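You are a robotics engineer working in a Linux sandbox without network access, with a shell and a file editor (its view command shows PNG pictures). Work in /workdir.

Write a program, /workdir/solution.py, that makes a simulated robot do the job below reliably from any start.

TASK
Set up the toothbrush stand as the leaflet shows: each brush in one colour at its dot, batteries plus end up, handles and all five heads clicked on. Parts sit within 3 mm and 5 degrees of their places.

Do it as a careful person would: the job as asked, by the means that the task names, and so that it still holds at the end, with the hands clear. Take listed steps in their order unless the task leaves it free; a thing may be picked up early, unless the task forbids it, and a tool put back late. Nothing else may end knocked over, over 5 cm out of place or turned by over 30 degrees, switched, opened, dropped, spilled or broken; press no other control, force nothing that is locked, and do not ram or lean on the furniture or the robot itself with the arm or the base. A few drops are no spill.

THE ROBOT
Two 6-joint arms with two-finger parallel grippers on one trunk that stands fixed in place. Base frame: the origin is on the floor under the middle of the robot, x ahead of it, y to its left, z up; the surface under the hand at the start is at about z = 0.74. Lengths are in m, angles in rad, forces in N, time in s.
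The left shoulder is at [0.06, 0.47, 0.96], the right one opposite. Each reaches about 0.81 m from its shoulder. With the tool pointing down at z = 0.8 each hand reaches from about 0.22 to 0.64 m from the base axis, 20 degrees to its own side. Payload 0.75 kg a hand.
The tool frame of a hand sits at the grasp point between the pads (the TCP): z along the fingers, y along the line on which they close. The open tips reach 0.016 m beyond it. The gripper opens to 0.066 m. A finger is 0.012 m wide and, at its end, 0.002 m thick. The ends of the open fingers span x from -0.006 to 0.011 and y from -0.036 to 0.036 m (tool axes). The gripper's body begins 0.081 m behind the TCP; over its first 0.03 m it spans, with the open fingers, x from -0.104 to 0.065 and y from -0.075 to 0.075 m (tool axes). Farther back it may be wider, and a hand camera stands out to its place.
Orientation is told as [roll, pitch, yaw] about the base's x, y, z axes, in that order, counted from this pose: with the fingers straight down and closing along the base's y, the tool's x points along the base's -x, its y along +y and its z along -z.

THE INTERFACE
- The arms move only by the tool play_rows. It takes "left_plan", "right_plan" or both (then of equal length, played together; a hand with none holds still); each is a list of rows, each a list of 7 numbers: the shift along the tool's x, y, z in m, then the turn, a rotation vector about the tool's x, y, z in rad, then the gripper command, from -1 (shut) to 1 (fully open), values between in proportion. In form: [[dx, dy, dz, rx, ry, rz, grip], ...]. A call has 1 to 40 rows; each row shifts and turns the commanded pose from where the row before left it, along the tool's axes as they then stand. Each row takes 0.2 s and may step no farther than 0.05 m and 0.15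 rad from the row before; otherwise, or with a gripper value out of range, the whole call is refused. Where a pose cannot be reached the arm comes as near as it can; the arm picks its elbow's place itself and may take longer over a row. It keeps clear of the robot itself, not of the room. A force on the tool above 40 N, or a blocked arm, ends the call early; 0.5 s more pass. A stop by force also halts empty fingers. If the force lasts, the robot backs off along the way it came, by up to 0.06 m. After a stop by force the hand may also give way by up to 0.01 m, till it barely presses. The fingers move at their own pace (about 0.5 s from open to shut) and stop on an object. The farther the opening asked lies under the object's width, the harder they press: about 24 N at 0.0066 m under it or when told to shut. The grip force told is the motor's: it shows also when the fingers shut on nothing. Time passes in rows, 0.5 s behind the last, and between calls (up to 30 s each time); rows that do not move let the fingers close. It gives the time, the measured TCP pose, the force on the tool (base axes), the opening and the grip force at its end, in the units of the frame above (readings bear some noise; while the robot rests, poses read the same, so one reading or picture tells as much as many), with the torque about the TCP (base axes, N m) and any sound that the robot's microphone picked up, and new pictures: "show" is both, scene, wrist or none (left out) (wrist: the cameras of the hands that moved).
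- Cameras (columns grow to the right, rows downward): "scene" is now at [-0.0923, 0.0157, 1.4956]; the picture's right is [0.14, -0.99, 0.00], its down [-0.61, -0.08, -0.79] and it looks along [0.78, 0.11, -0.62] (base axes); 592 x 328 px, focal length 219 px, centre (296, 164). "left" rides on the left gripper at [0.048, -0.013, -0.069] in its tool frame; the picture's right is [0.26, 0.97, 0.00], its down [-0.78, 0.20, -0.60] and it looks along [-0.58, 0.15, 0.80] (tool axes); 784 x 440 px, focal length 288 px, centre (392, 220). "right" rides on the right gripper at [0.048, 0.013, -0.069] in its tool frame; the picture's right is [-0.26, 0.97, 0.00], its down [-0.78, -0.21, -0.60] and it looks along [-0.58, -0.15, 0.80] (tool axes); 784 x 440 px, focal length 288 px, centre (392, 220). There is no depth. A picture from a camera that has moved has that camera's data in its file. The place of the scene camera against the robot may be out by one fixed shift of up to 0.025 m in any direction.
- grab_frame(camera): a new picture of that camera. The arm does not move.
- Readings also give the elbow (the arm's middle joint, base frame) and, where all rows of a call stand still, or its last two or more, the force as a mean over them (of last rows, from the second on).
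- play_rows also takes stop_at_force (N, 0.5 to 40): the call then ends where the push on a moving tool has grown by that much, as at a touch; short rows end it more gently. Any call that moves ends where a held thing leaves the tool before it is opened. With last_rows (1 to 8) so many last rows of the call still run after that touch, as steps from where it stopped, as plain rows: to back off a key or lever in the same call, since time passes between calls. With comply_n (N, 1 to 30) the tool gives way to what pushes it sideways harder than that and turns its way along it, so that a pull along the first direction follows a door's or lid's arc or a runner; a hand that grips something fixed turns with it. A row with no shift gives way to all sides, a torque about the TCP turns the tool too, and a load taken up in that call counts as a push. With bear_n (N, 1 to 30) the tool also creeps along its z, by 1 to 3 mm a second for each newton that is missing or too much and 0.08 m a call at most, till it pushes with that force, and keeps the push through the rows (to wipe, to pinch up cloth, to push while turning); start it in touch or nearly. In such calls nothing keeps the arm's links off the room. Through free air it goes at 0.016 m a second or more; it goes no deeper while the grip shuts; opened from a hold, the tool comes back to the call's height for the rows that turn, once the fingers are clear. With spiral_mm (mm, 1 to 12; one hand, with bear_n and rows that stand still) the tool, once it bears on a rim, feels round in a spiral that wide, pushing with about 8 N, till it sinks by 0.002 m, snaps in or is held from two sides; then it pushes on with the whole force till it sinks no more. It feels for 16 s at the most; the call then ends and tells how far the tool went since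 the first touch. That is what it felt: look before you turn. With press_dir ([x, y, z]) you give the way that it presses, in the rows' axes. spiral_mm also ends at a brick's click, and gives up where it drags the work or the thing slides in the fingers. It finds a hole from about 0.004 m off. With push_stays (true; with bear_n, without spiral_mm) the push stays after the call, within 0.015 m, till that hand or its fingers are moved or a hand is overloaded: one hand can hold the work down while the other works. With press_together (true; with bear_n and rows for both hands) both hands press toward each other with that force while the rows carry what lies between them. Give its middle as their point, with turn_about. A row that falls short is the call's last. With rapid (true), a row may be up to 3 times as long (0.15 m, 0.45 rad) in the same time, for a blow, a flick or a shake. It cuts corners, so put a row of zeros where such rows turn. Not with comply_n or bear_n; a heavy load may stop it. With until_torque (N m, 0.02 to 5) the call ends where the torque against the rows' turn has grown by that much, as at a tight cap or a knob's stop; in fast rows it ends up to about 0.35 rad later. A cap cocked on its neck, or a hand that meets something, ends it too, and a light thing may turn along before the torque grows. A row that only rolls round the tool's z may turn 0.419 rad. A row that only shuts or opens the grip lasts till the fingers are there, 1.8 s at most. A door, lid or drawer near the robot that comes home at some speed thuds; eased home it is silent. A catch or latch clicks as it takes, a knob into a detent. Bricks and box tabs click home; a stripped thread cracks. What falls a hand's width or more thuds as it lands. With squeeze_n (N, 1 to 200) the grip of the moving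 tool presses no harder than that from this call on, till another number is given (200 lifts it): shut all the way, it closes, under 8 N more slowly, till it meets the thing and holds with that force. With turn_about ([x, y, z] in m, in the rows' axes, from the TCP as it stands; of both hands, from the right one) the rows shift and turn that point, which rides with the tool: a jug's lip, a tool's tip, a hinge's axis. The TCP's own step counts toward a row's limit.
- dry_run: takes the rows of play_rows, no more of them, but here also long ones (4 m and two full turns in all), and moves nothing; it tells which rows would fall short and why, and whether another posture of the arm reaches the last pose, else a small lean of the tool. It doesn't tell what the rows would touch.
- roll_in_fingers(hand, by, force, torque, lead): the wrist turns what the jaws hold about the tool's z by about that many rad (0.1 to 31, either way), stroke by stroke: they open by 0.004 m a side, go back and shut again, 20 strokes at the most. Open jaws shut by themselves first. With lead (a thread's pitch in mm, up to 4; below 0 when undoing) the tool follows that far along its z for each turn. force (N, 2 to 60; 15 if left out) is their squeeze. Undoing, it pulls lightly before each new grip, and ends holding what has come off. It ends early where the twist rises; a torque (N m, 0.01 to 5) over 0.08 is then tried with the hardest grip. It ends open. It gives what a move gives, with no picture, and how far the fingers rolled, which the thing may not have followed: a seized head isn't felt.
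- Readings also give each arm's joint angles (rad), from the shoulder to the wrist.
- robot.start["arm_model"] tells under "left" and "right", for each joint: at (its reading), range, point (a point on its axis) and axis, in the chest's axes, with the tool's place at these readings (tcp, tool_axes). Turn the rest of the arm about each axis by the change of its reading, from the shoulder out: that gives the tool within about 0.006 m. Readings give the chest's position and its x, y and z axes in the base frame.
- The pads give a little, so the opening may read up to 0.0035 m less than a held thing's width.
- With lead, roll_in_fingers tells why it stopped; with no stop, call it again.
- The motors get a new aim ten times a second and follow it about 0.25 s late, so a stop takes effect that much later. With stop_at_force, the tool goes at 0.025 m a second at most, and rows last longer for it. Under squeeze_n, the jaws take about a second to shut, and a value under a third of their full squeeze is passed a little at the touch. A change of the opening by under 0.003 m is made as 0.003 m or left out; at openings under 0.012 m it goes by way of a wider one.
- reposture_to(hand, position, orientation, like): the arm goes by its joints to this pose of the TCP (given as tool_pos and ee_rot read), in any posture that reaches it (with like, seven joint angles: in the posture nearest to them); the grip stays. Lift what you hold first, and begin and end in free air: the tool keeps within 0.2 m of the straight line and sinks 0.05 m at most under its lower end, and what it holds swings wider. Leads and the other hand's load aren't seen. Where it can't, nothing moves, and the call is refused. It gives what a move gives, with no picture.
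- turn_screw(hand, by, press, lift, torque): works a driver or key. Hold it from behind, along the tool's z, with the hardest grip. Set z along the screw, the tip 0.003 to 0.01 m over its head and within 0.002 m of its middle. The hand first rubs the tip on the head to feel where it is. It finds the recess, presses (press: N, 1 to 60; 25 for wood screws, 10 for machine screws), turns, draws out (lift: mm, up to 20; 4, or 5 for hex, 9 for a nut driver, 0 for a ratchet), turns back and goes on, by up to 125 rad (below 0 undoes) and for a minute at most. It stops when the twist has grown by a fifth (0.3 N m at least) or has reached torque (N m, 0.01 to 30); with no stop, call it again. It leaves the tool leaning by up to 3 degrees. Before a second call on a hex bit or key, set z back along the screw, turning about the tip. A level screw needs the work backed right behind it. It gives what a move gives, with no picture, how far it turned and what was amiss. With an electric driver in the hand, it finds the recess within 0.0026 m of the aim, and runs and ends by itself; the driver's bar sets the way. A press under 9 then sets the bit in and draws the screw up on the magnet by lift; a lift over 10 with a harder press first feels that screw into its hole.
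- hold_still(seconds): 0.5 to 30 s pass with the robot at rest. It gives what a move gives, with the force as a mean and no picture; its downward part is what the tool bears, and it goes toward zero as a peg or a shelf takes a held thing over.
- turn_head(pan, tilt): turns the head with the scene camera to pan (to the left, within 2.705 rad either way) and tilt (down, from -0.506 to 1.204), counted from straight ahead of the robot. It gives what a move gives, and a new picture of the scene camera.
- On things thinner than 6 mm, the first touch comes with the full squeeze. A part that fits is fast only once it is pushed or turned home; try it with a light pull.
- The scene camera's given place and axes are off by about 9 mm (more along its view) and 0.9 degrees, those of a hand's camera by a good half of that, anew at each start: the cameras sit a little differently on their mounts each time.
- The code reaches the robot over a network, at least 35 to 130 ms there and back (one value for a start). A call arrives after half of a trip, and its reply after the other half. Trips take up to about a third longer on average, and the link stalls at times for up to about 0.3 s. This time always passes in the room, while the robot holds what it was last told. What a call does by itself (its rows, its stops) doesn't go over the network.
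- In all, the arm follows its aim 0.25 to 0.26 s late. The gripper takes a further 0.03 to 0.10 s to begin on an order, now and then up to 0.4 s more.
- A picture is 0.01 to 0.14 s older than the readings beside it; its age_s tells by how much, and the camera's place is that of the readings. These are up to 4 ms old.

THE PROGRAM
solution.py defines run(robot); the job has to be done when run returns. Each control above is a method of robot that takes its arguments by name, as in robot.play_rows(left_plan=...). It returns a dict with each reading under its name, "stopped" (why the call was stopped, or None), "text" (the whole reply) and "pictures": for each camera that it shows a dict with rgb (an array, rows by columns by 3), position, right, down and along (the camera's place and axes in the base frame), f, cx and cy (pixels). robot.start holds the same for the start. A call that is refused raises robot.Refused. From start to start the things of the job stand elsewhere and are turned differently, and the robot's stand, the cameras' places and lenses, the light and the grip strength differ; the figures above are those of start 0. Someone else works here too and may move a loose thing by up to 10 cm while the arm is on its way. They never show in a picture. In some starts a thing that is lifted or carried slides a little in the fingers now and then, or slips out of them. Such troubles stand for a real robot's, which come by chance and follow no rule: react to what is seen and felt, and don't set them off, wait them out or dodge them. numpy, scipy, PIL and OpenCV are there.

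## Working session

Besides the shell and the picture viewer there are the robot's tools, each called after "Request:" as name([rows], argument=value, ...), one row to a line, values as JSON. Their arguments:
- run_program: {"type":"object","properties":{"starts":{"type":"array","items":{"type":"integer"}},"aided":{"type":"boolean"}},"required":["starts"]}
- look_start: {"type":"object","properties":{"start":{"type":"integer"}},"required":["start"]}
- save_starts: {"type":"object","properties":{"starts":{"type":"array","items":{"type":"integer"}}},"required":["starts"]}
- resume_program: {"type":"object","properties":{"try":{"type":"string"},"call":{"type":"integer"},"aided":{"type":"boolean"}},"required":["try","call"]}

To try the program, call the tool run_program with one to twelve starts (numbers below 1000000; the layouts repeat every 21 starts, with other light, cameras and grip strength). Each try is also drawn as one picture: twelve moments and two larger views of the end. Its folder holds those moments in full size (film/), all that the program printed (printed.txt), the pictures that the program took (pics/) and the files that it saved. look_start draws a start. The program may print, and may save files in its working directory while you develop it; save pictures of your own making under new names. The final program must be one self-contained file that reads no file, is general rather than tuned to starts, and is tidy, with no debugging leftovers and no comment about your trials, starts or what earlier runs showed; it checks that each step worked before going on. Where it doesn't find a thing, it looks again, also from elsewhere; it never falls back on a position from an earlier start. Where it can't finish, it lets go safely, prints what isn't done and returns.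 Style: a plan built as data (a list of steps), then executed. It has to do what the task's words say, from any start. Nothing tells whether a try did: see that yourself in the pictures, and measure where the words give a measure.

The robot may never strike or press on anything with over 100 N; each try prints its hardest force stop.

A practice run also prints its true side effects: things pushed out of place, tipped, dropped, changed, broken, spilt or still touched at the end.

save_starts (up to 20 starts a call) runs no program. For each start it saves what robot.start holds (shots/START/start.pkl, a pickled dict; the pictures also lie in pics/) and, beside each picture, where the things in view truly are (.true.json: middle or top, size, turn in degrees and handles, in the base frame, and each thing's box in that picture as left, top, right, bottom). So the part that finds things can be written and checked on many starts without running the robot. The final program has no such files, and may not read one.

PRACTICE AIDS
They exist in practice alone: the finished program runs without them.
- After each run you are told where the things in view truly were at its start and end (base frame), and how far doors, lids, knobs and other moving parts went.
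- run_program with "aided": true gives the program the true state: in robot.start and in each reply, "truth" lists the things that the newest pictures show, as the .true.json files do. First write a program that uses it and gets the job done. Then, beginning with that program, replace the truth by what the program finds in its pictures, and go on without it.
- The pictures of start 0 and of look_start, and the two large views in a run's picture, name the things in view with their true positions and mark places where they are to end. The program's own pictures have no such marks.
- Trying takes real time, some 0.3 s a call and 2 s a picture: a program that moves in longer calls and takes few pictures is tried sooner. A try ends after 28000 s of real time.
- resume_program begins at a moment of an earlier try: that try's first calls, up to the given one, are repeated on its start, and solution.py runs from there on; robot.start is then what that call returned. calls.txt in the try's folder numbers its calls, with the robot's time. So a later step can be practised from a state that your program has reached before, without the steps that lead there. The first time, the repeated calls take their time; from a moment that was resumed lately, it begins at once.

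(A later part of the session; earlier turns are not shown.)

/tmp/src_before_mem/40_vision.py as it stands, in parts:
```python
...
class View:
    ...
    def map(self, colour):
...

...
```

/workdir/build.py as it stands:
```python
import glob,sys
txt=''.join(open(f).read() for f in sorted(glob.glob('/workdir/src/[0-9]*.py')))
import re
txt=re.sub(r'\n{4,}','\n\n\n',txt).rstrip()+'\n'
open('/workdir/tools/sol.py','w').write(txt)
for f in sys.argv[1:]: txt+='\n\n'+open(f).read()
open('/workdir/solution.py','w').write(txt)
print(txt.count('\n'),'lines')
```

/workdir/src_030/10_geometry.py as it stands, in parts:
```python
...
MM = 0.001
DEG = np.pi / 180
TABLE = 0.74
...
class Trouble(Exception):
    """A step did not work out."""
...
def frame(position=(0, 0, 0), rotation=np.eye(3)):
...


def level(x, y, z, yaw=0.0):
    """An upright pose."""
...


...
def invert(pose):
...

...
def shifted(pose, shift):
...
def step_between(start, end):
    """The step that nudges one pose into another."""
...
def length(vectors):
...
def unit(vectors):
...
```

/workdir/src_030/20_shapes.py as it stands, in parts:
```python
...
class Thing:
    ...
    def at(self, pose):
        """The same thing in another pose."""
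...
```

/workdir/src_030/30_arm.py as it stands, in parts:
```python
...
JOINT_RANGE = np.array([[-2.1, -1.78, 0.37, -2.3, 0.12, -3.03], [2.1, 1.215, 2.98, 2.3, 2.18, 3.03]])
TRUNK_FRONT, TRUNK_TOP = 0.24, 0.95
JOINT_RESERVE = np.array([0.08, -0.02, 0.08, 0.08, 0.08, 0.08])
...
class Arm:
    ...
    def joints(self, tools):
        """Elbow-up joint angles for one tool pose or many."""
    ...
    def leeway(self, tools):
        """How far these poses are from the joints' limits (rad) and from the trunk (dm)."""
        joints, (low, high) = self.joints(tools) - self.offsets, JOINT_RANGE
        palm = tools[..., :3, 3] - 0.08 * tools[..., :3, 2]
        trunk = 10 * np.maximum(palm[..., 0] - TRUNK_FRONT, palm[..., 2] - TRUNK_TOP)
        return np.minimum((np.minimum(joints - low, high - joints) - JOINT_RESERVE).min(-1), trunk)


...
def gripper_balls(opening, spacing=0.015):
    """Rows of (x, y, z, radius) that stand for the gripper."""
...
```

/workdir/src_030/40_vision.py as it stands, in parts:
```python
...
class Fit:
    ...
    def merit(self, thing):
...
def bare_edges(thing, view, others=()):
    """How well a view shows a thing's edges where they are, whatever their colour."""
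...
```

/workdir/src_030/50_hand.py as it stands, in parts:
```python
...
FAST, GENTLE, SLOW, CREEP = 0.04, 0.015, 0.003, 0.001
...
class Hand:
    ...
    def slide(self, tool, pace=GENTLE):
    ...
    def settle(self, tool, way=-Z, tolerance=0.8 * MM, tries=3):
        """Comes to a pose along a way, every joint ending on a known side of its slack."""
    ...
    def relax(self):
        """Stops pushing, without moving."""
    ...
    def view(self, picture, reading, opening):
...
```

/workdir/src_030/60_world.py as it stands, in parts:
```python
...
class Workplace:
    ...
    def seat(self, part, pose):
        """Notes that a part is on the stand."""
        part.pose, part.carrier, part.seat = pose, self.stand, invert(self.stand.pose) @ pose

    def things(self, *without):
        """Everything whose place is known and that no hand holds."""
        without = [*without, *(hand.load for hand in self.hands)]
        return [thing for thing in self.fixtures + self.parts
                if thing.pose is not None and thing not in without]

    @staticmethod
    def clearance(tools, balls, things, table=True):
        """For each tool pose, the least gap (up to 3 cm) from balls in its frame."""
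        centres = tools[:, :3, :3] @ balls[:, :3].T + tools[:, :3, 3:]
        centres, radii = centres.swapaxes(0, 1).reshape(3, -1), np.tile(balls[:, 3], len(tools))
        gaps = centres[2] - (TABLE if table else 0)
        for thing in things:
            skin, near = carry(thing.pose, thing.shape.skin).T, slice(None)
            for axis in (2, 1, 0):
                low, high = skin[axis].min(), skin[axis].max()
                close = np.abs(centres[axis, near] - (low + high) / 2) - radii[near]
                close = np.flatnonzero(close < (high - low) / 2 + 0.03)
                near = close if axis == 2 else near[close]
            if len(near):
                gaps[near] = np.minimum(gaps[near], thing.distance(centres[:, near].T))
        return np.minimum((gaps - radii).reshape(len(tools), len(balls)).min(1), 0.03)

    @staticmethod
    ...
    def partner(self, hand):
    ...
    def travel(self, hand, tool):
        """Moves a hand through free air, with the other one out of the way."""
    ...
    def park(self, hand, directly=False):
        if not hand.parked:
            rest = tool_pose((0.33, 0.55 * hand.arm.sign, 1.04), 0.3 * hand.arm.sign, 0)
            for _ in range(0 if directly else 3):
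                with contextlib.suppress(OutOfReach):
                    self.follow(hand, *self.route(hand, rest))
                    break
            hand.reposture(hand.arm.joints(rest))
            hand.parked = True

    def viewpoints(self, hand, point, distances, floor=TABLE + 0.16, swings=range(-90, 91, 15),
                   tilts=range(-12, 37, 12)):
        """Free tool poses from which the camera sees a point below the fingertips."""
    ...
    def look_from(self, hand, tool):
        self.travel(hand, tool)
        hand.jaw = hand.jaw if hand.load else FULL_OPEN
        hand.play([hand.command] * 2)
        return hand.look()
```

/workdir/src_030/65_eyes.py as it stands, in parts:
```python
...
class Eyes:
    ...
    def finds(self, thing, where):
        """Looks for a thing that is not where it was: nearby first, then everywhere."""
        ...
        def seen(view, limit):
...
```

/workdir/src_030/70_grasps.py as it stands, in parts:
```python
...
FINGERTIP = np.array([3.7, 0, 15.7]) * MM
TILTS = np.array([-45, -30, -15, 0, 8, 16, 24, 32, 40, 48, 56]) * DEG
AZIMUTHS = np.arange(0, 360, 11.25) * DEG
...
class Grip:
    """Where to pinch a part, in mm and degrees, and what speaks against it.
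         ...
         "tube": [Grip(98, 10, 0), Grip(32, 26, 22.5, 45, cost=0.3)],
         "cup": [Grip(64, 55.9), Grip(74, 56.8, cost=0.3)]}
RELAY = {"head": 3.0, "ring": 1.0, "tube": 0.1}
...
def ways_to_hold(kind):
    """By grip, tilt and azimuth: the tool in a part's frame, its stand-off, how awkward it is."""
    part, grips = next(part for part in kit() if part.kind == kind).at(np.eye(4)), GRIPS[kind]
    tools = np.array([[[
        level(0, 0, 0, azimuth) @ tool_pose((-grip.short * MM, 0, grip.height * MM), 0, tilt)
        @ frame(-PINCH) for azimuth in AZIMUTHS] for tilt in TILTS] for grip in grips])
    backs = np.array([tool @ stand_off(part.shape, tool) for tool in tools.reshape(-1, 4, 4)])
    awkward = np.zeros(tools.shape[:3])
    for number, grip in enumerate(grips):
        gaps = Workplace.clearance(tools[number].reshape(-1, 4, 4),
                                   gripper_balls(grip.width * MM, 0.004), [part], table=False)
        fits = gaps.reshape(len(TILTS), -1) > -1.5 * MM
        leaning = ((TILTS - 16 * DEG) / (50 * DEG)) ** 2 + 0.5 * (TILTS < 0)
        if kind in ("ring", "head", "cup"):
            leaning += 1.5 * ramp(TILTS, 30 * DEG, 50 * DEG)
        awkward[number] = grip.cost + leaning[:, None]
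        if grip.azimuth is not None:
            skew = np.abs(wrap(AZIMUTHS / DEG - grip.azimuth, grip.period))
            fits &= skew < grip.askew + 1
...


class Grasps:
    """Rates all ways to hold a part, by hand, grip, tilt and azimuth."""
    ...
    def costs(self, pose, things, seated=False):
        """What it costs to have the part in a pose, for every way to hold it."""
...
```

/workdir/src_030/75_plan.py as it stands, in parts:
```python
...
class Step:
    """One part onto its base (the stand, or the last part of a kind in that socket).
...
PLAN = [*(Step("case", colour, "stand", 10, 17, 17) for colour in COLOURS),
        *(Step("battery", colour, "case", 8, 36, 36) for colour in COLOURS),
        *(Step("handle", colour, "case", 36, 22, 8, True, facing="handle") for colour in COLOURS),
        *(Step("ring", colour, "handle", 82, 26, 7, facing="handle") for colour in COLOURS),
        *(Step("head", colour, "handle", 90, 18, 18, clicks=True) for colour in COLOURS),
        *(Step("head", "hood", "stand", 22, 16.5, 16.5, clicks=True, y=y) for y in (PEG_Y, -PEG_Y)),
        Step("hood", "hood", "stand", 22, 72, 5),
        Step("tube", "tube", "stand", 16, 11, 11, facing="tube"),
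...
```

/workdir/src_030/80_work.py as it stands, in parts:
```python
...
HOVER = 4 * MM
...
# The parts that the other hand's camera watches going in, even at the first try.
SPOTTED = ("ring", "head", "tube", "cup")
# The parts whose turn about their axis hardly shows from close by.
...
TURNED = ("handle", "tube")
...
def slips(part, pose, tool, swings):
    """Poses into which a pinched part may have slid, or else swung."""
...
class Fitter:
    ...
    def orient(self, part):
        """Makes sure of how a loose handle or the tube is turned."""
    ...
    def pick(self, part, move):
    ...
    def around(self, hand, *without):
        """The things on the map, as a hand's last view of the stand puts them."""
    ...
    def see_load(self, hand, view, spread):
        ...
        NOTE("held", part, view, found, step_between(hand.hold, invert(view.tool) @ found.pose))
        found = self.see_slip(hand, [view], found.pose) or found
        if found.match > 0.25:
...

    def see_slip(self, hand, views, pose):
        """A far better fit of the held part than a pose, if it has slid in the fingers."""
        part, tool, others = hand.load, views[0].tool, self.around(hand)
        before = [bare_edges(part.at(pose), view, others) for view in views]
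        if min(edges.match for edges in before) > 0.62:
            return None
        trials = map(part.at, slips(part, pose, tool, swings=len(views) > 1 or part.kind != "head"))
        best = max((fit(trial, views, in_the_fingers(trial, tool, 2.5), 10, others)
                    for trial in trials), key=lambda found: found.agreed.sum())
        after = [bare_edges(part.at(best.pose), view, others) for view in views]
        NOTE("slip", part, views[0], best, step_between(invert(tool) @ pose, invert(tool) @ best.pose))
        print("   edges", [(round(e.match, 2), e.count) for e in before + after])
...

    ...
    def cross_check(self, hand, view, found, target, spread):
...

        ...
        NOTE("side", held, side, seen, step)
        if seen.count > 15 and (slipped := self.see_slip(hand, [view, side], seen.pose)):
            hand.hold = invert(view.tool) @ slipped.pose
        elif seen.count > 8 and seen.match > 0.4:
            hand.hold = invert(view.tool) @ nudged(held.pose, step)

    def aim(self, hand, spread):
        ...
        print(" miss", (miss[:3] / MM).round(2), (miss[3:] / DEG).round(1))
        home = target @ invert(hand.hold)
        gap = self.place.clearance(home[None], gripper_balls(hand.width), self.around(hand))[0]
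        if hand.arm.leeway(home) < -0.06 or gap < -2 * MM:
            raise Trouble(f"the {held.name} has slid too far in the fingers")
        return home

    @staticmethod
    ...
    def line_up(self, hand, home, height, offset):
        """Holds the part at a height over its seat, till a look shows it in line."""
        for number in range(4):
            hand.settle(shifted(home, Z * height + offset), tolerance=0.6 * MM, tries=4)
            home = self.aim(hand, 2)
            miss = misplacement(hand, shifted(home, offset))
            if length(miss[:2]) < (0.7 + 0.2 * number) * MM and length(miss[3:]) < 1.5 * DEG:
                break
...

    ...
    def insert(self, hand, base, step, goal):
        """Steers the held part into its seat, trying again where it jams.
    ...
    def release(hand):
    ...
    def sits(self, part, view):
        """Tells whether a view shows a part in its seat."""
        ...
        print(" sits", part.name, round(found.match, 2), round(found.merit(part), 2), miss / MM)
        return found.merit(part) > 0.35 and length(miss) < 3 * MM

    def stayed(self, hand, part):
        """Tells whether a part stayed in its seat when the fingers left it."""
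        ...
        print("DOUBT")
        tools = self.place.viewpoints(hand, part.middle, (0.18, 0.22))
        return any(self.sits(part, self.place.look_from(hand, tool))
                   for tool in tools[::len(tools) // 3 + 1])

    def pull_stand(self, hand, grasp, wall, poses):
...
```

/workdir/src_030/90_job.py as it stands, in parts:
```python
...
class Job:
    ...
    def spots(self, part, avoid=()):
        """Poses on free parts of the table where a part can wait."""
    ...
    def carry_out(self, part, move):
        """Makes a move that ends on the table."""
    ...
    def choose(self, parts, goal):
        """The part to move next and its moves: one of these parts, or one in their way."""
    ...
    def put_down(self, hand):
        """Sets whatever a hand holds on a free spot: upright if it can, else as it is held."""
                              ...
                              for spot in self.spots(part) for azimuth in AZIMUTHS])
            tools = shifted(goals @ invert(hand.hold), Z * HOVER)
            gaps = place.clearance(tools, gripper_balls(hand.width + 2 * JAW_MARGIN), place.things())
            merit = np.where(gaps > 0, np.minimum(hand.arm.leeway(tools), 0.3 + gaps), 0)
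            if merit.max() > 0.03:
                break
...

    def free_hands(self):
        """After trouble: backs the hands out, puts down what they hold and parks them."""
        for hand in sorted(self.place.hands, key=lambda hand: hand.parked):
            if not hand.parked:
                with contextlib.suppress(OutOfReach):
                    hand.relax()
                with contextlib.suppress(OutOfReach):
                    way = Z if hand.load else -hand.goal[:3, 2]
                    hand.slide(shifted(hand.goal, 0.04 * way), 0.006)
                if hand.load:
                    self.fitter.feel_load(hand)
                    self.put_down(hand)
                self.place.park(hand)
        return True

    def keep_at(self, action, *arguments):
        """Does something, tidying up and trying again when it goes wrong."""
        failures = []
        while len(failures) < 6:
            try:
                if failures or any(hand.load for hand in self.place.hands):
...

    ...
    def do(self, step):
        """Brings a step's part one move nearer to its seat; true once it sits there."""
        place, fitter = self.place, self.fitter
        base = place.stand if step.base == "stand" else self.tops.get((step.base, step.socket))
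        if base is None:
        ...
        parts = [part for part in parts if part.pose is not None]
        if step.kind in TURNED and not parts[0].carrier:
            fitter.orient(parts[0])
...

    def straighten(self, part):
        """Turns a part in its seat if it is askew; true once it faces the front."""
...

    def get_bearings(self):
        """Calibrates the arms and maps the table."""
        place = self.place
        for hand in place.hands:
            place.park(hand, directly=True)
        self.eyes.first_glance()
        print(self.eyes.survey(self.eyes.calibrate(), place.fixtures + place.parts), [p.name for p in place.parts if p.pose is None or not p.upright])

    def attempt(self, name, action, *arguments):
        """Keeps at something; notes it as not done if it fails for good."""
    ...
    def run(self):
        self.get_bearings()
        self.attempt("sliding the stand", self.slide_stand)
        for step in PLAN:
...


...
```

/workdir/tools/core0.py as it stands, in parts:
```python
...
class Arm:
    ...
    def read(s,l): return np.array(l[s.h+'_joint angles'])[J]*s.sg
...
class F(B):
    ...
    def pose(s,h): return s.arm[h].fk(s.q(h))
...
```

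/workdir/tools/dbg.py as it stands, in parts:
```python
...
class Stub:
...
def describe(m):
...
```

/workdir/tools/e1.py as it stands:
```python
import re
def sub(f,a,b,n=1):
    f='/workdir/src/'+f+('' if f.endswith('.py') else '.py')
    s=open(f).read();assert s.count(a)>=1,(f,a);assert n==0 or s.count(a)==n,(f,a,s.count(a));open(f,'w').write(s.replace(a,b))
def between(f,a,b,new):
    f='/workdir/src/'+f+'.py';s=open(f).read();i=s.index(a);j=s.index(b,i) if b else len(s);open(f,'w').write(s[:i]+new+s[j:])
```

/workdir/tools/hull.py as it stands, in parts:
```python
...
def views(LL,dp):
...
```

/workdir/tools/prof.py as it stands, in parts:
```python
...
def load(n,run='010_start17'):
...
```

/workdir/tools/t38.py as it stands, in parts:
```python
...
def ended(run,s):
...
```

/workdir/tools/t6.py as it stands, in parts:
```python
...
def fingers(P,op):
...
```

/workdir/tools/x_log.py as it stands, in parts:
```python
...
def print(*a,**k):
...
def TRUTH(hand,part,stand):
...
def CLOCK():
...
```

View /workdir/view/a.png

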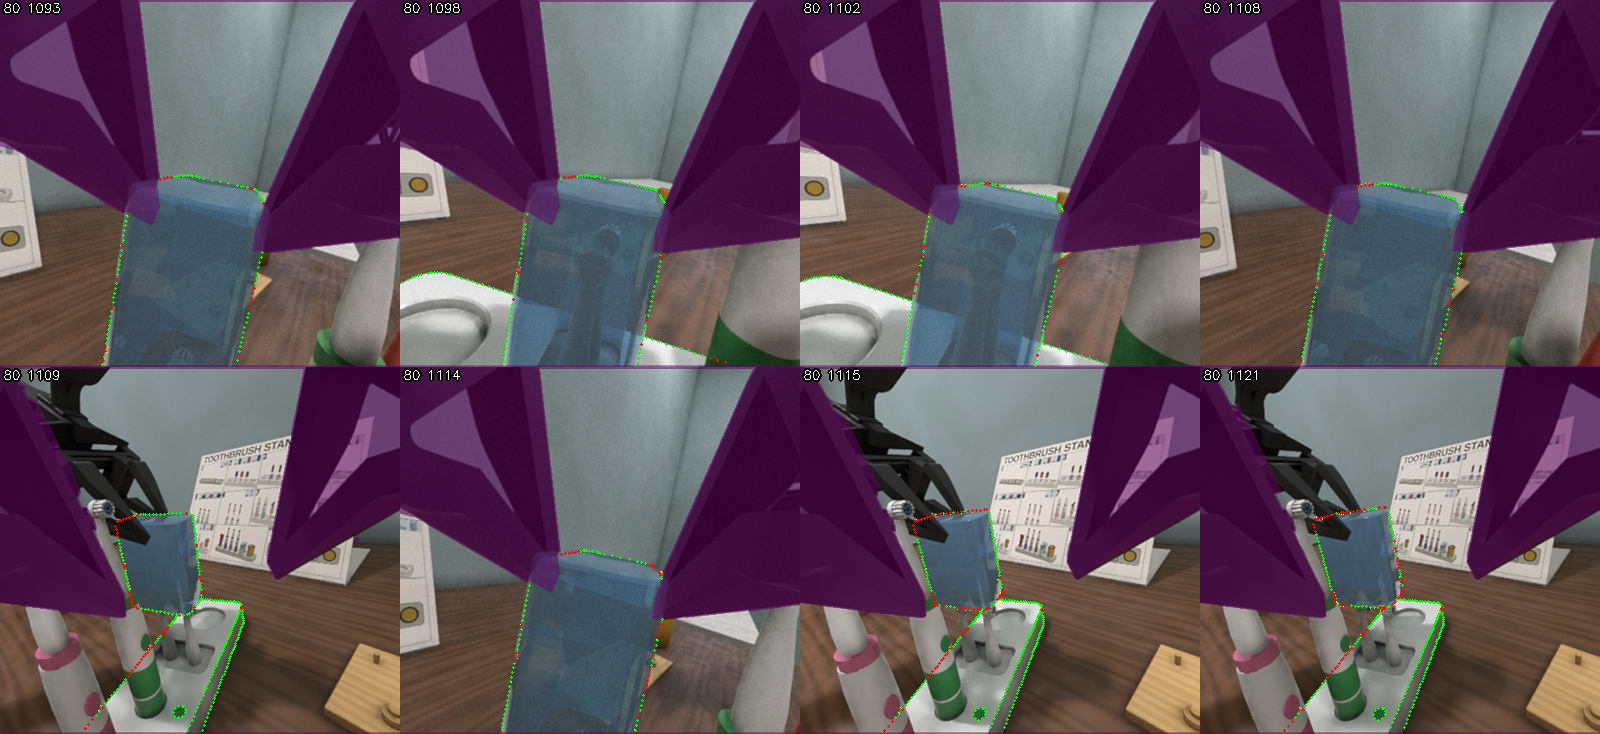

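```bash
cd /workdir; for s in 72 75 70 66 80 67; do echo "== $s $(grep -c SLIPPED runs/030_start$s/trace.txt) $(grep 'SKEW' runs/030_start$s/trace.txt | awk '{print $(NF-1)}' | tr '\n' ' ')"; done;  n=$(grep -n "MARK 2 " runs/030_start75/trace.txt | head -1 | cut -d: -f1); m=$(grep -n "MARK 3 " runs/030_start75/trace.txt | head -1 | cut -d: -f1); sed -n $n,${m}p runs/030_start75/trace.txt | grep -v "stand stand" | cut -c1-210
```

```text
== 72 3 -0.9 -1.2 -0.8 -0.6 -1.5 -1.3 -1.8 
== 75 11 -0.4 -0.4 0.6 0.6 0.8 0.6 -0.6 
== 70 13 -0.4 -1.4 -1.0 0.3 -0.7 -0.9 1.8 
== 66 3 -1.1 0.6 -0.8 -1.2 -0.8 -0.6 2.4 
== 80 25 -0.9 0.2 -0.1 -1.0 0.3 -1.1 0.1 
== 67 11 0.3 0.4 -0.1 -0.3 0.1 1.0 -1.8 
MARK 2 204
STEP case green green case [('left', 1.7, 40, 26)] call 204 t379 cpu60
  [206]pre green case m0.98/0.98 n85 [ 1.9  2.1 -2.6] [0.4 0.1 0.1]
  [210]pre green case m0.94/0.94 n115 [0.4 0.4 0.2] [ 0.1  0.1 -4.7]
 at [-3.78 -0.13 -2.21]
  [212]pre green case m0.92/0.92 n115 [ 0.2 -0.2 -0. ] [-0.1  0.   4.5]
 at [-3.24 -0.49 -2.78]
  [214]pre green case m0.93/0.93 n115 [0.1 0.2 0.2] [-0.   0.1 -4.4]
 at [-4.96 -1.66 -4.61]
  [216]pre green case m0.95/0.95 n116 [-0.2 -0.3  0.1] [ 0.  -0.1  4.8]
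 at [-4.57 -2.11 -4.76]
TROUBLE Trouble('the fingers did not get round the green case') 217
STEP case green green case [('left', 2.4, 48, 26)] call 221 t406 cpu61
  [224]pre green case m0.94/0.94 n91 [-0.5 -0.3 -0.2] [ 0.2 -0.2 -0. ]
  [228]pre green case m0.90/0.90 n114 [ 0.2 -0.2  0.7] [-0.1 -0.1 -6.6]
 at [-0.44  0.92  0.41]
 grip [ 0.2 -0.2 -0.5 -1.7 -3.   1. ] 25.0 25.1
 lift [8.0, -4.1, -3.8] [-1.66  1.12 -4.1 ]
  [232]held green case m0.93/0.93 n92 [-1.   0.8  0.5] [-0.3 -2.2  0.5]
  [235]held green case m0.90/0.90 n95 [ 0.3 -0.2 -1. ] [ 0.4  3.5 -0.6]
 miss [ -0.49  -0.88 -28.08] [-3.4 -0.9 -0.1]
  [239]held green case m0.91/0.91 n90 [ 0.3 -0.  -0. ] [-0.3 -2.2  0.4]
 miss [ -0.43   0.02 -19.87] [ 2.3  0.9 -0. ]
  [241]held green case m0.88/0.88 n93 [ 0.  0. -0.] [-0.   0.1  0. ]
 miss [  0.55  -0.26 -21.05] [-0.3  0.1 -0. ]
   17:20.6(2) [ 1.5 -1.1]   13:16.5(2) [ 1.3 -0.7]   12:15.2(2) [ 1.3 -0.6]
  [245]held green case m0.88/0.88 n68 [ 0.4 -0.1 -0.2] [-0.1 -1.1  0.1]
 miss [ -1.51   0.51 -15.09] [ 1.6  0.8 -0. ]
 ENTRY case [-1.5  0.5] -2.0
AGAIN
  [248]held green case m0.90/0.90 n70 [-0.2  0.1  0.2] [-0.  -0.2  0. ]
 miss [  0.68  -0.06 -16.19] [ 1.5  0.6 -0. ]
 spotter [ -31.57 -148.14   77.18] 0.87
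  [251]held green case m0.88/0.88 n78 [-0.3  0.1  0.2] [0.  0.8 0. ]
  [252]side green case m0.74/0.74 n53 [-0.4  3.2  1.6] [-0.1  1.   0. ]
  [252]slip green case m0.71/0.71 n147 [-0.7 -0.   1.5] [-3.3  2.8 -2.1]
   edges [(np.float64(0.3), 96), (np.float64(0.74), 53), (np.float64(0.85), 92), (np.float64(0.66), 55)]
SLIPPED
 miss [  0.89  -1.28 -18.86] [-1.9  0.2 -0. ]
  [254]held green case m0.89/0.89 n89 [-0.6  0.2  1.3] [-0.1 -1.8  0.2]
  [255]side green case m0.77/0.77 n52 [-0.4  3.3  1.6] [-0.7  0.7 -0. ]
  [255]slip green case m0.72/0.72 n146 [-1.3 -0.   2. ] [-1.5  2.  -0.7]
   edges [(np.float64(0.47), 97), (np.float64(0.78), 50), (np.float64(0.88), 88), (np.float64(0.5), 55)]
 miss [ -0.38  -1.46 -21.3 ] [ 2.7  0.  -0. ]
  [260]held green case m0.90/0.90 n90 [-1.   0.2  3.6] [-0.5  0.3  0.5]
  [261]side green case m0.74/0.74 n55 [ 0.2  0.  -0. ] [-0.   0.3  0. ]
 miss [  0.54   2.49 -17.35] [-0.5  0.2  0. ]
  [266]held green case m0.88/0.88 n93 [-0.  -0.2  0. ] [-0.3  0.1  0.3]
  [267]side green case m0.85/0.85 n52 [-0.4  2.5  1.3] [0.1 0.7 0. ]
  [267]slip green case m0.73/0.73 n149 [-0.3  0.   1.6] [-3.2  1.5 -2.2]
   edges [(np.float64(0.41), 97), (np.float64(0.83), 52), (np.float64(0.92), 92), (np.float64(0.51), 57)]
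 miss [  0.2  -1.9 -23.3] [-0.2 -0.1 -0. ]
  [272]held green case m0.88/0.88 n91 [-0.7  0.1  2.6] [-0.4  0.1  0.4]
  [273]side green case m0.71/0.71 n51 [-0.4  3.   1.6] [-0.   0.9  0. ]
  [273]slip green case m0.69/0.69 n147 [-0.8 -0.1  1.6] [-1.   2.1 -0.2]
   edges [(np.float64(0.32), 100), (np.float64(0.74), 50), (np.float64(0.87), 91), (np.float64(0.47), 55)]
 miss [  0.28  -1.85 -19.33] [-0.3 -0.7 -0. ]
   17:18.5(2) [ 1.8 -0.8]   13:16.8(6) [ 1.3 -1.1]   12:16.8(7) [ 1.3 -1.2]
  [277]held green case m0.88/0.88 n68 [-0.5  0.1  3. ] [-0.6 -0.6  0.7]
  [278]side green case m0.86/0.86 n35 [-0.2  1.4  0.6] [0.7 0.7 0.1]
 miss [ -1.09   2.87 -16.03] [ 0.4  0.1 -0. ]
 ENTRY case [-1.1  2.9] -1.0
AGAIN
  [281]held green case m0.88/0.88 n69 [-0.4  0.1  1.4] [-0.4 -0.8  0.5]
  [282]side green case m0.94/0.94 n52 [-0.1  1.9  1. ] [-1.1  0.8 -0.1]
  [282]slip green case m0.80/0.80 n122 [-0.5 -0.2  1.1] [0.5 3.7 0.8]
   edges [(np.float64(0.37), 77), (np.float64(0.9), 52), (np.float64(0.88), 78), (np.float64(0.74), 38)]
SLIPPED
 miss [ -0.19   2.02 -15.67] [-2.1 -0.2 -0. ]
  [287]held green case m0.90/0.90 n91 [-0.5  0.2  1. ] [-0.2 -1.6  0.4]
  [288]side green case m0.74/0.74 n53 [-0.3  3.   1.5] [-0.8  0.8 -0.1]
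  [288]slip green case m0.72/0.72 n144 [-1.4 -0.   2. ] [-0.9  1.4  0.3]
   edges [(np.float64(0.5), 100), (np.float64(0.72), 53), (np.float64(0.9), 92), (np.float64(0.55), 53)]
 miss [  1.02  -3.27 -19.79] [ 2.1 -0.4 -0. ]
  [290]held green case m0.88/0.88 n95 [-0.9  0.1  3.3] [-0.6  0.7  0.6]
  [291]side green case m0.74/0.74 n54 [-0.3  2.8  1.5] [-0.2  0.9  0. ]
  [291]slip green case m0.74/0.74 n152 [-0.6 -0.1  1.4] [-3.1  2.2 -1.8]
   edges [(np.float64(0.33), 98), (np.float64(0.72), 54), (np.float64(0.87), 93), (np.float64(0.64), 55)]
 miss [ -0.2    0.66 -21.64] [-0.4 -0.1 -0. ]
   17:17.1(2) [0.2 0.5]   13:13.4(2) [0.  0.7]   12:11.7(2) [-0.1  0.7]
  [295]held green case m0.84/0.84 n63 [-0.5 -0.   2.8] [-0.6 -0.6  0.6]
  [296]side green case m0.83/0.83 n30 [-0.2  0.8  0.4] [0.3 0.4 0. ]
 miss [ -0.22   0.69 -10.53] [0.1 0.4 0. ]
 ENTRY case [-0.2  0.7] -6.5
   0N:9.7(3) [-0.3 -0.4] 0.1    2N:7.1(3) [-0.1 -0. ] 0.1    2N:5.1(4) [-0.1  0.1] 0.1    2N:2.4(4) [-0.1 -0. ] 0.1    2N:-1.3(7) [-0.1 -0.3] 0.3    4N:-1.7(12) [ 0.5 -0.9] 0.5 
  [304]held green case m0.78/0.78 n48 [-0.5 -0.1  0.8] [-0.1 -0.6  0. ]
  [305]side green case m0.94/0.94 n20 [-0.1  0.2  0.1] [-0.  0.  0.]
 miss [-0.34  2.09  1.59] [ 0.9 -0.2 -0. ]
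  [308]base green case m0.93/0.93 n52 [ 0.5 -2.2 -2.1] [ 0.2 -0.2 -0. ]
 sits green case 0.93 0.93 [ 0.41 -2.29 -2.1 ]
DOUBT
STEP case green green case [('right', 0.5, 8, 26)] call 328 t598 cpu85
  [331]pre green case m0.57/0.57 n60 [  1.3  -1.5 -14.8] [ 0.3 -0.1 -0.3]
  [333]pre green case m0.89/0.89 n64 [ 1.7 -0.9 -2.3] [ 0.  -0.1  0.6]
  [337]pre green case m0.87/0.87 n80 [ 0.8 -0.3 -0.4] [-0.  -0.1  0. ]
 at [-1.85  1.76 -2.38]
  [339]pre green case m0.87/0.87 n80 [0.  0.2 0. ] [-0.  -0.1  0. ]
 at [-1.13  1.56 -3.12]
  [341]pre green case m0.84/0.84 n81 [0.1 0.  0.2] [-0.  -0.2  0. ]
 at [ 0.53  1.48 -1.6 ]
 grip [ 0.   1.7  0.1  3.3 -4.7  4.7] 24.5 24.7
 lift [0.7, 0.9, -4.2] [1.17 1.88 0.85]
  [345]held green case m0.85/0.85 n82 [-1.3 -0.1  0.6] [-0.  -1.6  0. ]
  [349]held green case m0.84/0.84 n89 [ 0.1  0.  -0.4] [ 0.1 -0.6 -0. ]
 miss [ -0.47  -0.87 -30.35] [ 0.  -0.6 -0. ]
  [351]held green case m0.85/0.85 n87 [ 0.   0.2 -0.1] [-0.3 -0.3  0. ]
 miss [ -0.49  -0.01 -20.75] [-0.  -0.5  0. ]
   17:17.6(2) [0.  0.9]   13:14.6(2) [-0.2  0.6]   12:12.8(1) [-0.4  0.5]
  [355]held green case m0.80/0.80 n65 [0.5 0.1 0.1] [-0.2  1.2  0. ]
 miss [ -0.4   -0.45 -12.65] [0.3 1.2 0. ]
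 ENTRY case [-0.4 -0.4] -4.4
   0N:11.8(1) [-0.1  0.8] 0.1    2N:8.2(2) [-0.   0.6] 0.1    2N:3.7(2) [-0.3 -0.5] -0.1    2N:0.3(2) [-0.1 -0.6] -0.1    4N:-0.7(12) [-0.1 -0.5] -0.0 
  [362]held green case m0.83/0.83 n42 [ 0.1 -0.2 -0. ] [ 0.3  0.1 -0. ]
 miss [ 0.11  0.17 -0.12] [-0.2 -0.1  0. ]
  [365]base green case m0.81/0.81 n66 [ 0.7  0.1 -1. ] [-0.   0.2  0. ]
 sits green case 0.81 0.81 [ 0.82  0.1  -0.98]
MARK 3 366
```

```bash
cd /workdir; cat > /tmp/e.py <<'E'
exec(open('/workdir/tools/e1.py').read())
sub('30_arm','''        trunk = 10 * np.maximum(palm[..., 0] - TRUNK_FRONT, palm[..., 2] - TRUNK_TOP)
''','''        trunk = 10 * np.minimum(np.maximum(palm[..., 0] - TRUNK_FRONT, palm[..., 2] - TRUNK_TOP),
                                length(palm[..., :2] - self.shoulder[:2]) - SHOULDER_ROOM)
''')
sub('30_arm','TRUNK_FRONT, TRUNK_TOP = 0.24, 0.95','TRUNK_FRONT, TRUNK_TOP, SHOULDER_ROOM = 0.24, 0.95, 0.17')
sub('60_world','''        self.travel(hand, tool)
        hand.jaw = hand.jaw if''','''        with contextlib.suppress(OutOfReach):
            self.travel(hand, tool)
        hand.jaw = hand.jaw if''')
sub('70_grasps','48, 56]) * DEG','48, 56, 64, 72]) * DEG')
sub('70_grasps','Grip(74, 56.8, cost=0.3)]}','Grip(74, 56.8, cost=0.3), Grip(70, 56.8, short=8, cost=2)]}')
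sub('70_grasps','if kind in ("ring", "head", "cup"):','if kind in ("ring", "head", "hood", "cup"):')
sub('75_plan','Step("hood", "hood", "stand", 22, 72, 5)','Step("hood", "hood", "stand", 22, 75, 5)')
sub('80_work','SPOTTED = ("ring", "head", "tube", "cup")','SPOTTED = ("ring", "head", "hood", "tube", "cup")')
sub('80_work','self.see_slip(hand, [view], found.pose) or found','self.see_slip(hand, [view], [found.pose]) or found')
sub('80_work','''    def see_slip(self, hand, views, pose):
        """A far better fit of the held part than a pose, if it has slid in the fingers."""
        part, tool, others = hand.load, views[0].tool, self.around(hand)
        before = [bare_edges(part.at(pose), view, others) for view in views]
''','''    def see_slip(self, hand, views, poses):
        """A far better fit of the held part than its poses in some views, if it has slid."""
        part, tool, others = hand.load, views[0].tool, self.around(hand)
        before = [bare_edges(part.at(pose), view, others) for view, pose in zip(views, poses)]
''')
sub('80_work','''        trials = map(part.at, slips(part, pose, tool, swings=len(views) > 1 or part.kind != "head"))
''','''        swings = len(views) > 1 or part.kind != "head"
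        trials = map(part.at, slips(part, poses[0], tool, swings))
''')
sub('80_work','step_between(invert(tool) @ pose, invert(tool) @ best.pose))','step_between(poses[0], best.pose))')
sub('80_work','''        if seen.count > 15 and (slipped := self.see_slip(hand, [view, side], seen.pose)):
            hand.hold = invert(view.tool) @ slipped.pose
        elif seen.count > 8 and seen.match > 0.4:
''','''        if seen.count < 14:
            return
        if slipped := self.see_slip(hand, [view, side], [held.pose, seen.pose]):
            hand.hold = invert(view.tool) @ slipped.pose
        elif seen.match > 0.4:
''')
sub('80_work','''        home = target @ invert(hand.hold)
        gap = self.place.clearance(home[None], gripper_balls(hand.width), self.around(hand))[0]
        if hand.arm.leeway(home) < -0.06 or gap < -2 * MM:
            raise Trouble(f"the {held.name} has slid too far in the fingers")
        return home
''','''        return target @ invert(hand.hold)
''')
sub('80_work','''        for number in range(4):
            hand.settle(shifted(home, Z * height + offset)''','''        for number in range(4):
            gap = self.place.clearance(home[None], gripper_balls(hand.width), self.around(hand))[0]
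            if hand.arm.leeway(home) < -0.1 or gap < -5 * MM:
                raise Trouble(f"the {hand.load.name} has slid too far in the fingers")
            hand.settle(shifted(home, Z * height + offset)''')
sub('80_work','''        return found.merit(part) > 0.35 and length(miss) < 3 * MM
''','''        across = np.cross(miss, unit(view.eye - part.middle))
        return found.merit(part) > 0.35 and length(across) < 3 * MM and length(miss) < 5 * MM
''')
sub('80_work','''        tools = self.place.viewpoints(hand, part.middle, (0.18, 0.22))
        return any(self.sits(part, self.place.look_from(hand, tool))
                   for tool in tools[::len(tools) // 3 + 1])
''','''        for looker in (hand, self.place.partner(hand)):
            tools = self.place.viewpoints(looker, part.middle, (0.18, 0.22, 0.26))
            if any(self.sits(part, self.place.look_from(looker, tool))
                   for tool in tools[::len(tools) // 2 + 1]):
                return True
        return False
''')
sub('80_work','''    @staticmethod
    def feel_load(hand):''','''    @staticmethod
    def rises(hand):
        """Lifts a hand a little; tells whether what it holds came along."""
        start = hand.tool[2, 3]
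        with contextlib.suppress(Stopped):
            hand.slide(shifted(hand.goal, Z * 0.022), SLOW)
        return hand.tool[2, 3] - start > 0.006 or hand.goal[2, 3] - start < 0.012

    @staticmethod
    def feel_load(hand):''')
between('90_job','    def free_hands(self):','    def keep_at(','''    def free_hands(self):
        """After trouble: backs the hands out, puts down what they hold and parks them."""
        for hand in sorted(self.place.hands, key=lambda hand: hand.parked):
            if hand.parked and not hand.load:
                continue
            with contextlib.suppress(Stopped):
                hand.relax()
            if not hand.load:
                with contextlib.suppress(Stopped):
                    hand.slide(hand.goal @ frame(-Z * 0.04), 0.006)
            elif self.fitter.rises(hand):
                self.fitter.feel_load(hand)
                self.put_down(hand)
            else:
                hand.relax()
                self.fitter.release(hand)
            self.place.park(hand)
        return True

''')
sub('90_job','''            merit = np.where(gaps > 0, np.minimum(hand.arm.leeway(tools), 0.3 + gaps), 0)
''','''            merit = np.minimum(np.minimum(hand.arm.leeway(tools), 0.3 + gaps), 100 * gaps)
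''')
sub('90_job','tools = shifted(goals @ invert(hand.hold), Z * HOVER)','tools = shifted(goals @ invert(hand.hold), Z * 1.5 * HOVER)')
between('90_job','        if step.kind in TURNED and not parts[0].carrier:','    def straighten(','''        part = min(parts, key=lambda part: length((part.pose - goal)[:3, 3]))
        if length((part.pose - goal)[:3, 3]) > 4 * MM:
            if not (part := self.bring(parts, base, step)):
                return False
        place.seat(part, goal)
        self.tops[step.kind, step.socket] = part
        return True

    def bring(self, parts, base, step):
        """Makes the next move for a step; gives the part if that has seated one."""
        place, fitter, goal = self.place, self.fitter, base.pose @ step.seat
        if step.kind in TURNED and not parts[0].carrier:
            fitter.orient(parts[0])
        part, moves = self.choose(parts, goal)
        print("STEP", step.kind, step.socket, part.name, [(m.hand.side, round(float(m.cost), 1), round(np.degrees(np.arccos(-m.grasp[2, 2]))), round(m.width / MM)) for m in moves], CLOCK())
        move = moves[0]
        if len(moves) > 1 or part not in parts:
            self.carry_out(part, move)
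            return None
        fitter.pick(part, move)
        if not fitter.insert(move.hand, base, step, move.goal):
            self.undone.append(f"the {part.name} at the {step.socket} socket did not click")
        fitter.release(move.hand)
        place.seat(part, goal)
        part.tried.clear()
        if not fitter.stayed(move.hand, part):
            if not self.eyes.finds(part, part.middle):
                self.undone.append(f"the {part.name} was not seen in its place")
            elif length((part.pose - goal)[:2, 3]) > 4 * MM:
                return None
        TRUTH(move.hand, part, place.stand)
        return part

''')
sub('90_job','''        place, fitter = self.place, self.fitter
        base = place.stand if''','''        place = self.place
        base = place.stand if''')
sub('90_job','''if p.pose is None or not p.upright])
''','''if p.pose is None or not p.upright])
        return True
''')
sub('90_job','        self.get_bearings()\n','        self.keep_at(self.get_bearings)\n')
E
python /tmp/e.py; python build.py tools/x_log.py; cd tools; cat > t39.py <<'E'
from t38 import *
job,w=ended('030_start72',9);cup=[p for p in w.parts if p.kind=='cup'][0];goal=w.stand.pose@PLAN[-1].seat
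for xy in [cup.pose[:2,3].copy(),(.73,0),(.75,-.03),(.79,-.1),(.85,-.3)]:
  cup.pose=level(*xy,TABLE);t0=time.time()
  try:
    p,m=job.choose([cup],goal);print(xy,p.name,[describe(x) for x in m],[x.goal[:2,3] for x in m],time.time()-t0)
  except Exception as t:print(xy,repr(t))
E
python t39.py; grep -n "HOOD\b" -A3 ../src/20_shapes.py | head -20
```

```text
2825 lines
[0.71 0.01] DeadEnd('no way to bring the cup to its place')
(0.73, 0) DeadEnd('no way to bring the cup to its place')
(0.75, -0.03) DeadEnd('no way to bring the cup to its place')
(0.79, -0.1) DeadEnd('no way to bring the cup to its place')
(0.85, -0.3) DeadEnd('no way to bring the cup to its place')
133:HOOD = Shape(Loft([(0, (19.8, 32.8, 9), "clear"), (83, (19.8, 32.8, 9), "clear"),
134-                   (84.7, (17.8, 30.8, 7), "clear")]))
135-TUBE = Shape(Loft([(0, 13, "white"), *((z, (x, y, y), "red") for z, x, y in (
136-    (21.6, 13, 13), (35, 13.2, 12.8), (50, 14.1, 11.5), (65, 15.5, 9.1), (80, 17, 6.6),
```

```bash
cd /workdir/tools; cat > t39.py <<'E'
from t38 import *
job,w=ended('030_start72',9);cup=[p for p in w.parts if p.kind=='cup'][0];goal=w.stand.pose@PLAN[-1].seat
g=Grasps(w,cup);th=w.things(cup)
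def show(n,c):print(n,[[ (int(round(TILTS[t]/DEG)),int(np.isfinite(c[s,:,t]).sum())) for t in range(len(TILTS)) if np.isfinite(c[s,:,t]).any()] for s in (0,1)])
show('own',g.own);show('start',g.costs(cup.pose,th));show('nothing',g.costs(cup.pose,[]))
for n in range(3):
  for t in range(9,13):
    T=cup.pose@g.tools[n,t];print(n,int(TILTS[t]/DEG),[h.arm.leeway(T).max().round(2) for h in w.hands],w.clearance(T[:1],gripper_balls(.066),[]),np.isfinite(g.own[0,n,t]).sum(),w.hands[0].arm.joints(T[w.hands[0].arm.leeway(T).argmax()]))
for sp in job.spots(cup):show(sp[:2,3],g.costs(sp,th))
E
python t39.py
```

```text
own [[(-45, 96), (-30, 96), (-15, 96), (0, 96), (8, 96), (16, 96), (24, 96), (32, 96), (40, 96), (48, 96), (56, 96), (64, 96), (72, 96)], [(-45, 96), (-30, 96), (-15, 96), (0, 96), (8, 96), (16, 96), (24, 96), (32, 96), (40, 96), (48, 96), (56, 96), (64, 96), (72, 96)]]
start [[], []]
nothing [[], []]
0 48 [np.float64(-0.25), np.float64(-0.25)] [0.03] 32 [-0.72  1.39  0.2   0.55  0.89 -0.78]
0 56 [np.float64(-0.25), np.float64(-0.25)] [0.03] 32 [-0.73  1.43  0.2   0.72  0.77 -0.92]
0 64 [np.float64(-0.25), np.float64(-0.25)] [0.03] 32 [-0.74  1.47  0.2   0.94  0.68 -1.11]
0 72 [np.float64(-0.21), np.float64(-0.25)] [0.03] 32 [-0.64  1.44  0.34  0.76  0.14 -0.78]
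1 48 [np.float64(-0.25), np.float64(-0.25)] [0.03] 32 [-0.72  1.38  0.2   0.54  0.9  -0.77]
1 56 [np.float64(-0.25), np.float64(-0.25)] [0.03] 32 [-0.73  1.41  0.2   0.71  0.79 -0.91]
1 64 [np.float64(-0.25), np.float64(-0.25)] [0.03] 32 [-0.74  1.45  0.2   0.93  0.69 -1.09]
1 72 [np.float64(-0.17), np.float64(-0.25)] [0.03] 32 [-0.64  1.4   0.39  0.8   0.14 -0.83]
2 48 [np.float64(-0.25), np.float64(-0.25)] [0.03] 32 [-0.72  1.38  0.2   0.55  0.9  -0.78]
2 56 [np.float64(-0.25), np.float64(-0.25)] [0.03] 32 [-0.74  1.42  0.2   0.72  0.79 -0.92]
2 64 [np.float64(-0.15), np.float64(-0.25)] [0.03] 32 [-0.64  1.38  0.35  0.31  0.31 -0.34]
2 72 [np.float64(-0.1), np.float64(-0.25)] [0.03] 32 [-0.64  1.33  0.56  1.58  0.1  -1.61]
[0.26 0.06] [[(-45, 21), (-30, 40), (-15, 58), (0, 90), (8, 90), (16, 64), (24, 54), (32, 32), (40, 24), (48, 21), (56, 21), (64, 18), (72, 17)], [(-30, 13), (-15, 25), (0, 90), (8, 83), (16, 39), (24, 30), (32, 12)]]
[0.26 0.14] [[(-45, 36), (-30, 50), (-15, 70), (0, 90), (8, 87), (16, 64), (24, 54), (32, 48), (40, 48), (48, 43), (56, 30), (64, 24), (72, 21)], [(-45, 3), (-30, 7), (-15, 5), (16, 13), (24, 16), (32, 15), (40, 18), (48, 10), (56, 3)]]
[0.34 0.1 ] [[(-45, 47), (-30, 52), (-15, 61), (0, 72), (8, 77), (16, 73), (24, 60), (32, 52), (40, 49), (48, 45), (56, 28), (64, 21), (72, 19)], [(-45, 12), (-30, 14), (-15, 12), (16, 14), (24, 13), (32, 15), (40, 14), (48, 12), (56, 3), (64, 1)]]
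[0.26 0.14] [[(-45, 36), (-30, 50), (-15, 70), (0, 90), (8, 87), (16, 64), (24, 54), (32, 48), (40, 48), (48, 43), (56, 30), (64, 24), (72, 21)], [(-45, 3), (-30, 7), (-15, 5), (16, 13), (24, 16), (32, 15), (40, 18), (48, 10), (56, 3)]]
[0.28 0.74] [[(-45, 60), (-30, 64), (-15, 90), (0, 90), (8, 90), (16, 84), (24, 63), (32, 51), (40, 50), (48, 48), (56, 45), (64, 33), (72, 24)], []]
[0.3  0.22] [[(-45, 62), (-30, 79), (-15, 93), (0, 87), (8, 87), (16, 87), (24, 79), (32, 69), (40, 57), (48, 51), (56, 50), (64, 38), (72, 29)], [(-45, 8), (40, 3), (48, 12), (56, 8), (64, 6), (72, 4)]]
[ 0.32 -0.24] [[(48, 1), (56, 6), (64, 4)], [(-45, 66), (-30, 87), (-15, 91), (0, 90), (8, 87), (16, 87), (24, 77), (32, 75), (40, 71), (48, 60), (56, 54), (64, 39), (72, 30)]]
[ 0.36 -0.64] [[], [(-45, 84), (-30, 85), (-15, 90), (0, 90), (8, 89), (16, 87), (24, 78), (32, 75), (40, 74), (48, 72), (56, 67), (64, 54), (72, 42)]]
[ 0.38 -0.34] [[], [(-45, 84), (-30, 87), (-15, 93), (0, 87), (8, 87), (16, 87), (24, 80), (32, 78), (40, 75), (48, 68), (56, 68), (64, 57), (72, 40)]]
[ 0.72 -0.1 ] [[], [(56, 8), (64, 5), (72, 4)]]
[0.66 0.12] [[(-45, 9), (-30, 4), (32, 13), (40, 15), (48, 11), (56, 9), (64, 9), (72, 6)], []]
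[0.66 0.02] [[], []]
```

```bash
cd /workdir; cat > /tmp/e.py <<'E'
exec(open('/workdir/tools/e1.py').read())
sub('70_grasps','Grip(74, 56.8, cost=0.3), Grip(70, 56.8, short=8, cost=2)]}','''Grip(74, 56.8, cost=0.3),
                 Grip(75, 56.5, short=10, cost=2), Grip(75, 52, short=18, cost=4)]}''')
E
python /tmp/e.py; python build.py tools/x_log.py; cd tools; cat > t39.py <<'E'
from t38 import *
job,w=ended('030_start72',9);cup=[p for p in w.parts if p.kind=='cup'][0];goal=w.stand.pose@PLAN[-1].seat
for xy in [cup.pose[:2,3].copy(),(.72,0),(.75,-.05),(.79,-.12),(.83,-.25)]:
  cup.pose=level(*xy,TABLE);t0=time.time();print(min(length(h.arm.shoulder[:2]-xy) for h in w.hands).round(3),end=' ')
  try:
    p,m=job.choose([cup],goal);print(xy,p.name,[describe(x) for x in m],[x.goal[:2,3] for x in m],time.time()-t0)
  except Exception as t:print(xy,repr(t))
E
python t39.py; grep -n "^CUP\b" -A4 ../src/20_shapes.py
```

```text
2826 lines
0.796 [0.71 0.01] DeadEnd('no way to bring the cup to its place')
0.81 (0.72, 0) DeadEnd('no way to bring the cup to its place')
0.808 (0.75, -0.05) DeadEnd('no way to bring the cup to its place')
0.81 (0.79, -0.12) DeadEnd('no way to bring the cup to its place')
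0.801 (0.83, -0.25) DeadEnd('no way to bring the cup to its place')
138:CUP = Shape(Loft([(0, 25, "yellow"), (82, 28.75, "yellow")]))
139-
140-
141-def case_shape(colour):
142-    return Shape(Loft([(0, 13, colour), (36, 13, colour), (36, 10.25, colour),
```

```bash
cd /workdir/tools; cat > t40.py <<'E'
from t38 import *
job,w=ended('030_start72',9);cup=[p for p in w.parts if p.kind=='cup'][0];goal=w.stand.pose@PLAN[-1].seat
g=Grasps(w,cup);th=w.things(cup);h=w.hands[0]
for n in range(2,4):
  for t in range(9,13):
    T=cup.pose@g.tools[n,t];k=h.arm.leeway(T).argmax();B=cup.pose@g.backs[n,t,k];print(n,int(TILTS[t]/DEG),np.isfinite(g.own[0,n,t]).sum(),h.arm.joints(T[k]),[h.arm.leeway(x).round(2) for x in(T[k],shifted(T[k],Z*.04),B)])
E
python t40.py; python - <<'E'
from dbg import *
r=Stub(0);print([(j['range']) for j in r.start['arm_model']['left']['joints']] if 'joints' in r.start['arm_model']['left'] else r.start['arm_model']['left'])
E
```

```text
2 48 32 [-0.72  1.37  0.2   0.55  0.9  -0.78] [np.float64(-0.25), np.float64(-0.25), np.float64(-0.25)]
2 56 32 [-0.74  1.41  0.2   0.72  0.79 -0.91] [np.float64(-0.25), np.float64(-0.25), np.float64(-0.25)]
2 64 32 [-0.64  1.34  0.43  0.35  0.28 -0.38] [np.float64(-0.1), np.float64(-0.01), np.float64(-0.09)]
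2 72 32 [-0.57  1.3   0.59 -1.59  0.15  1.64] [np.float64(-0.07), np.float64(-0.04), np.float64(-0.23)]
3 48 32 [-0.73  1.37  0.2   0.55  0.91 -0.78] [np.float64(-0.25), np.float64(-0.25), np.float64(-0.25)]
3 56 32 [-0.75  1.41  0.2   0.72  0.8  -0.92] [np.float64(-0.25), np.float64(-0.25), np.float64(-0.25)]
3 64 32 [-0.64  1.26  0.6   0.49  0.2  -0.53] [np.float64(-0.02), np.float64(0.05), np.float64(-0.1)]
3 72 32 [-0.57  1.25  0.71 -1.96  0.17  2.01] [np.float64(-0.03), np.float64(-0.04), np.float64(-0.24)]
{'at': [0.93637, 0.42743, 0.0, 1.13673, 0.00192, 1.59471, 0.93131], 'range': [[-3.05433, 3.05433], [-1.81514, 1.22173], [0.0, 0.0], [0.03491, 3.10669], [-3.05433, 3.05433], [-1.8326, 2.19911], [-3.05433, 3.05433]], 'point': [[0.06, 0.47, -0.048], [0.06, 0.47, 0.0], [0.06, 0.47, 0.0], [0.1658, 0.3262, 0.2483], [0.2844, 0.1651, 0.2497], [0.3437, 0.0846, 0.2503], [0.3424, 0.0859, 0.1456]], 'axis': [[0.0, 0.0, -1.0], [0.8054, 0.5928, 0.0], [0.0, 0.0, 0.0], [0.8054, 0.5928, 0.0], [-0.5928, 0.8053, -0.0066], [0.8054, 0.5928, -0.0019], [0.0117, -0.0127, 0.9999]], 'slides': [False, False, False, False, False, False, False], 'tcp': [0.3414, 0.0871, 0.0506], 'tool_axes': [[-0.9999, 0.0042, 0.011], [0.0043, 0.9999, 0.0127], [-0.0109, 0.0127, -0.9999]]}
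```

```bash
cd /workdir; sed -i 's/48, 56, 64, 72\]) \* DEG/48, 54, 58, 62]) * DEG/' src/70_grasps.py; python build.py tools/x_log.py; cd tools; python t40.py | sed 's/np.float64//g'; sed -i 's/(.72,0),(.75,-.05),(.79,-.12),(.83,-.25)/(.70,0),(.72,-.05),(.79,-.15),(.83,-.25)/' t39.py; python t39.py
```

```text
2826 lines
2 48 32 [-0.72  1.37  0.2   0.55  0.9  -0.78] [(-0.25), (-0.25), (-0.25)]
2 54 32 [-0.74  1.4   0.2   0.67  0.82 -0.88] [(-0.25), (-0.25), (-0.25)]
2 58 32 [-0.74  1.42  0.2   0.77  0.77 -0.96] [(-0.25), (-0.25), (-0.25)]
2 62 32 [-0.64  1.38  0.32  0.25  0.37 -0.28] [(-0.14), (-0.07), (-0.06)]
3 48 32 [-0.73  1.37  0.2   0.55  0.91 -0.78] [(-0.25), (-0.25), (-0.25)]
3 54 32 [-0.74  1.4   0.2   0.68  0.82 -0.88] [(-0.25), (-0.25), (-0.25)]
3 58 32 [-0.64  1.33  0.37  0.21  0.44 -0.24] [(-0.1), (-0.06), (0.05)]
3 62 32 [-0.64  1.27  0.54  0.36  0.27 -0.39] [(-0.04), (0.04), (-0.07)]
0.796 [0.71 0.01] DeadEnd('no way to bring the cup to its place')
0.794 (0.7, 0) DeadEnd('no way to bring the cup to its place')
0.782 (0.72, -0.05) cup ['R58@90w52=14.4', 'L16@-151w56=0.0'] [array([0.26, 0.14]), array([ 0.27, -0.06])] 1.5057883262634277
0.797 (0.79, -0.15) DeadEnd('no way to bring the cup to its place')
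0.801 (0.83, -0.25) DeadEnd('no way to bring the cup to its place')
```

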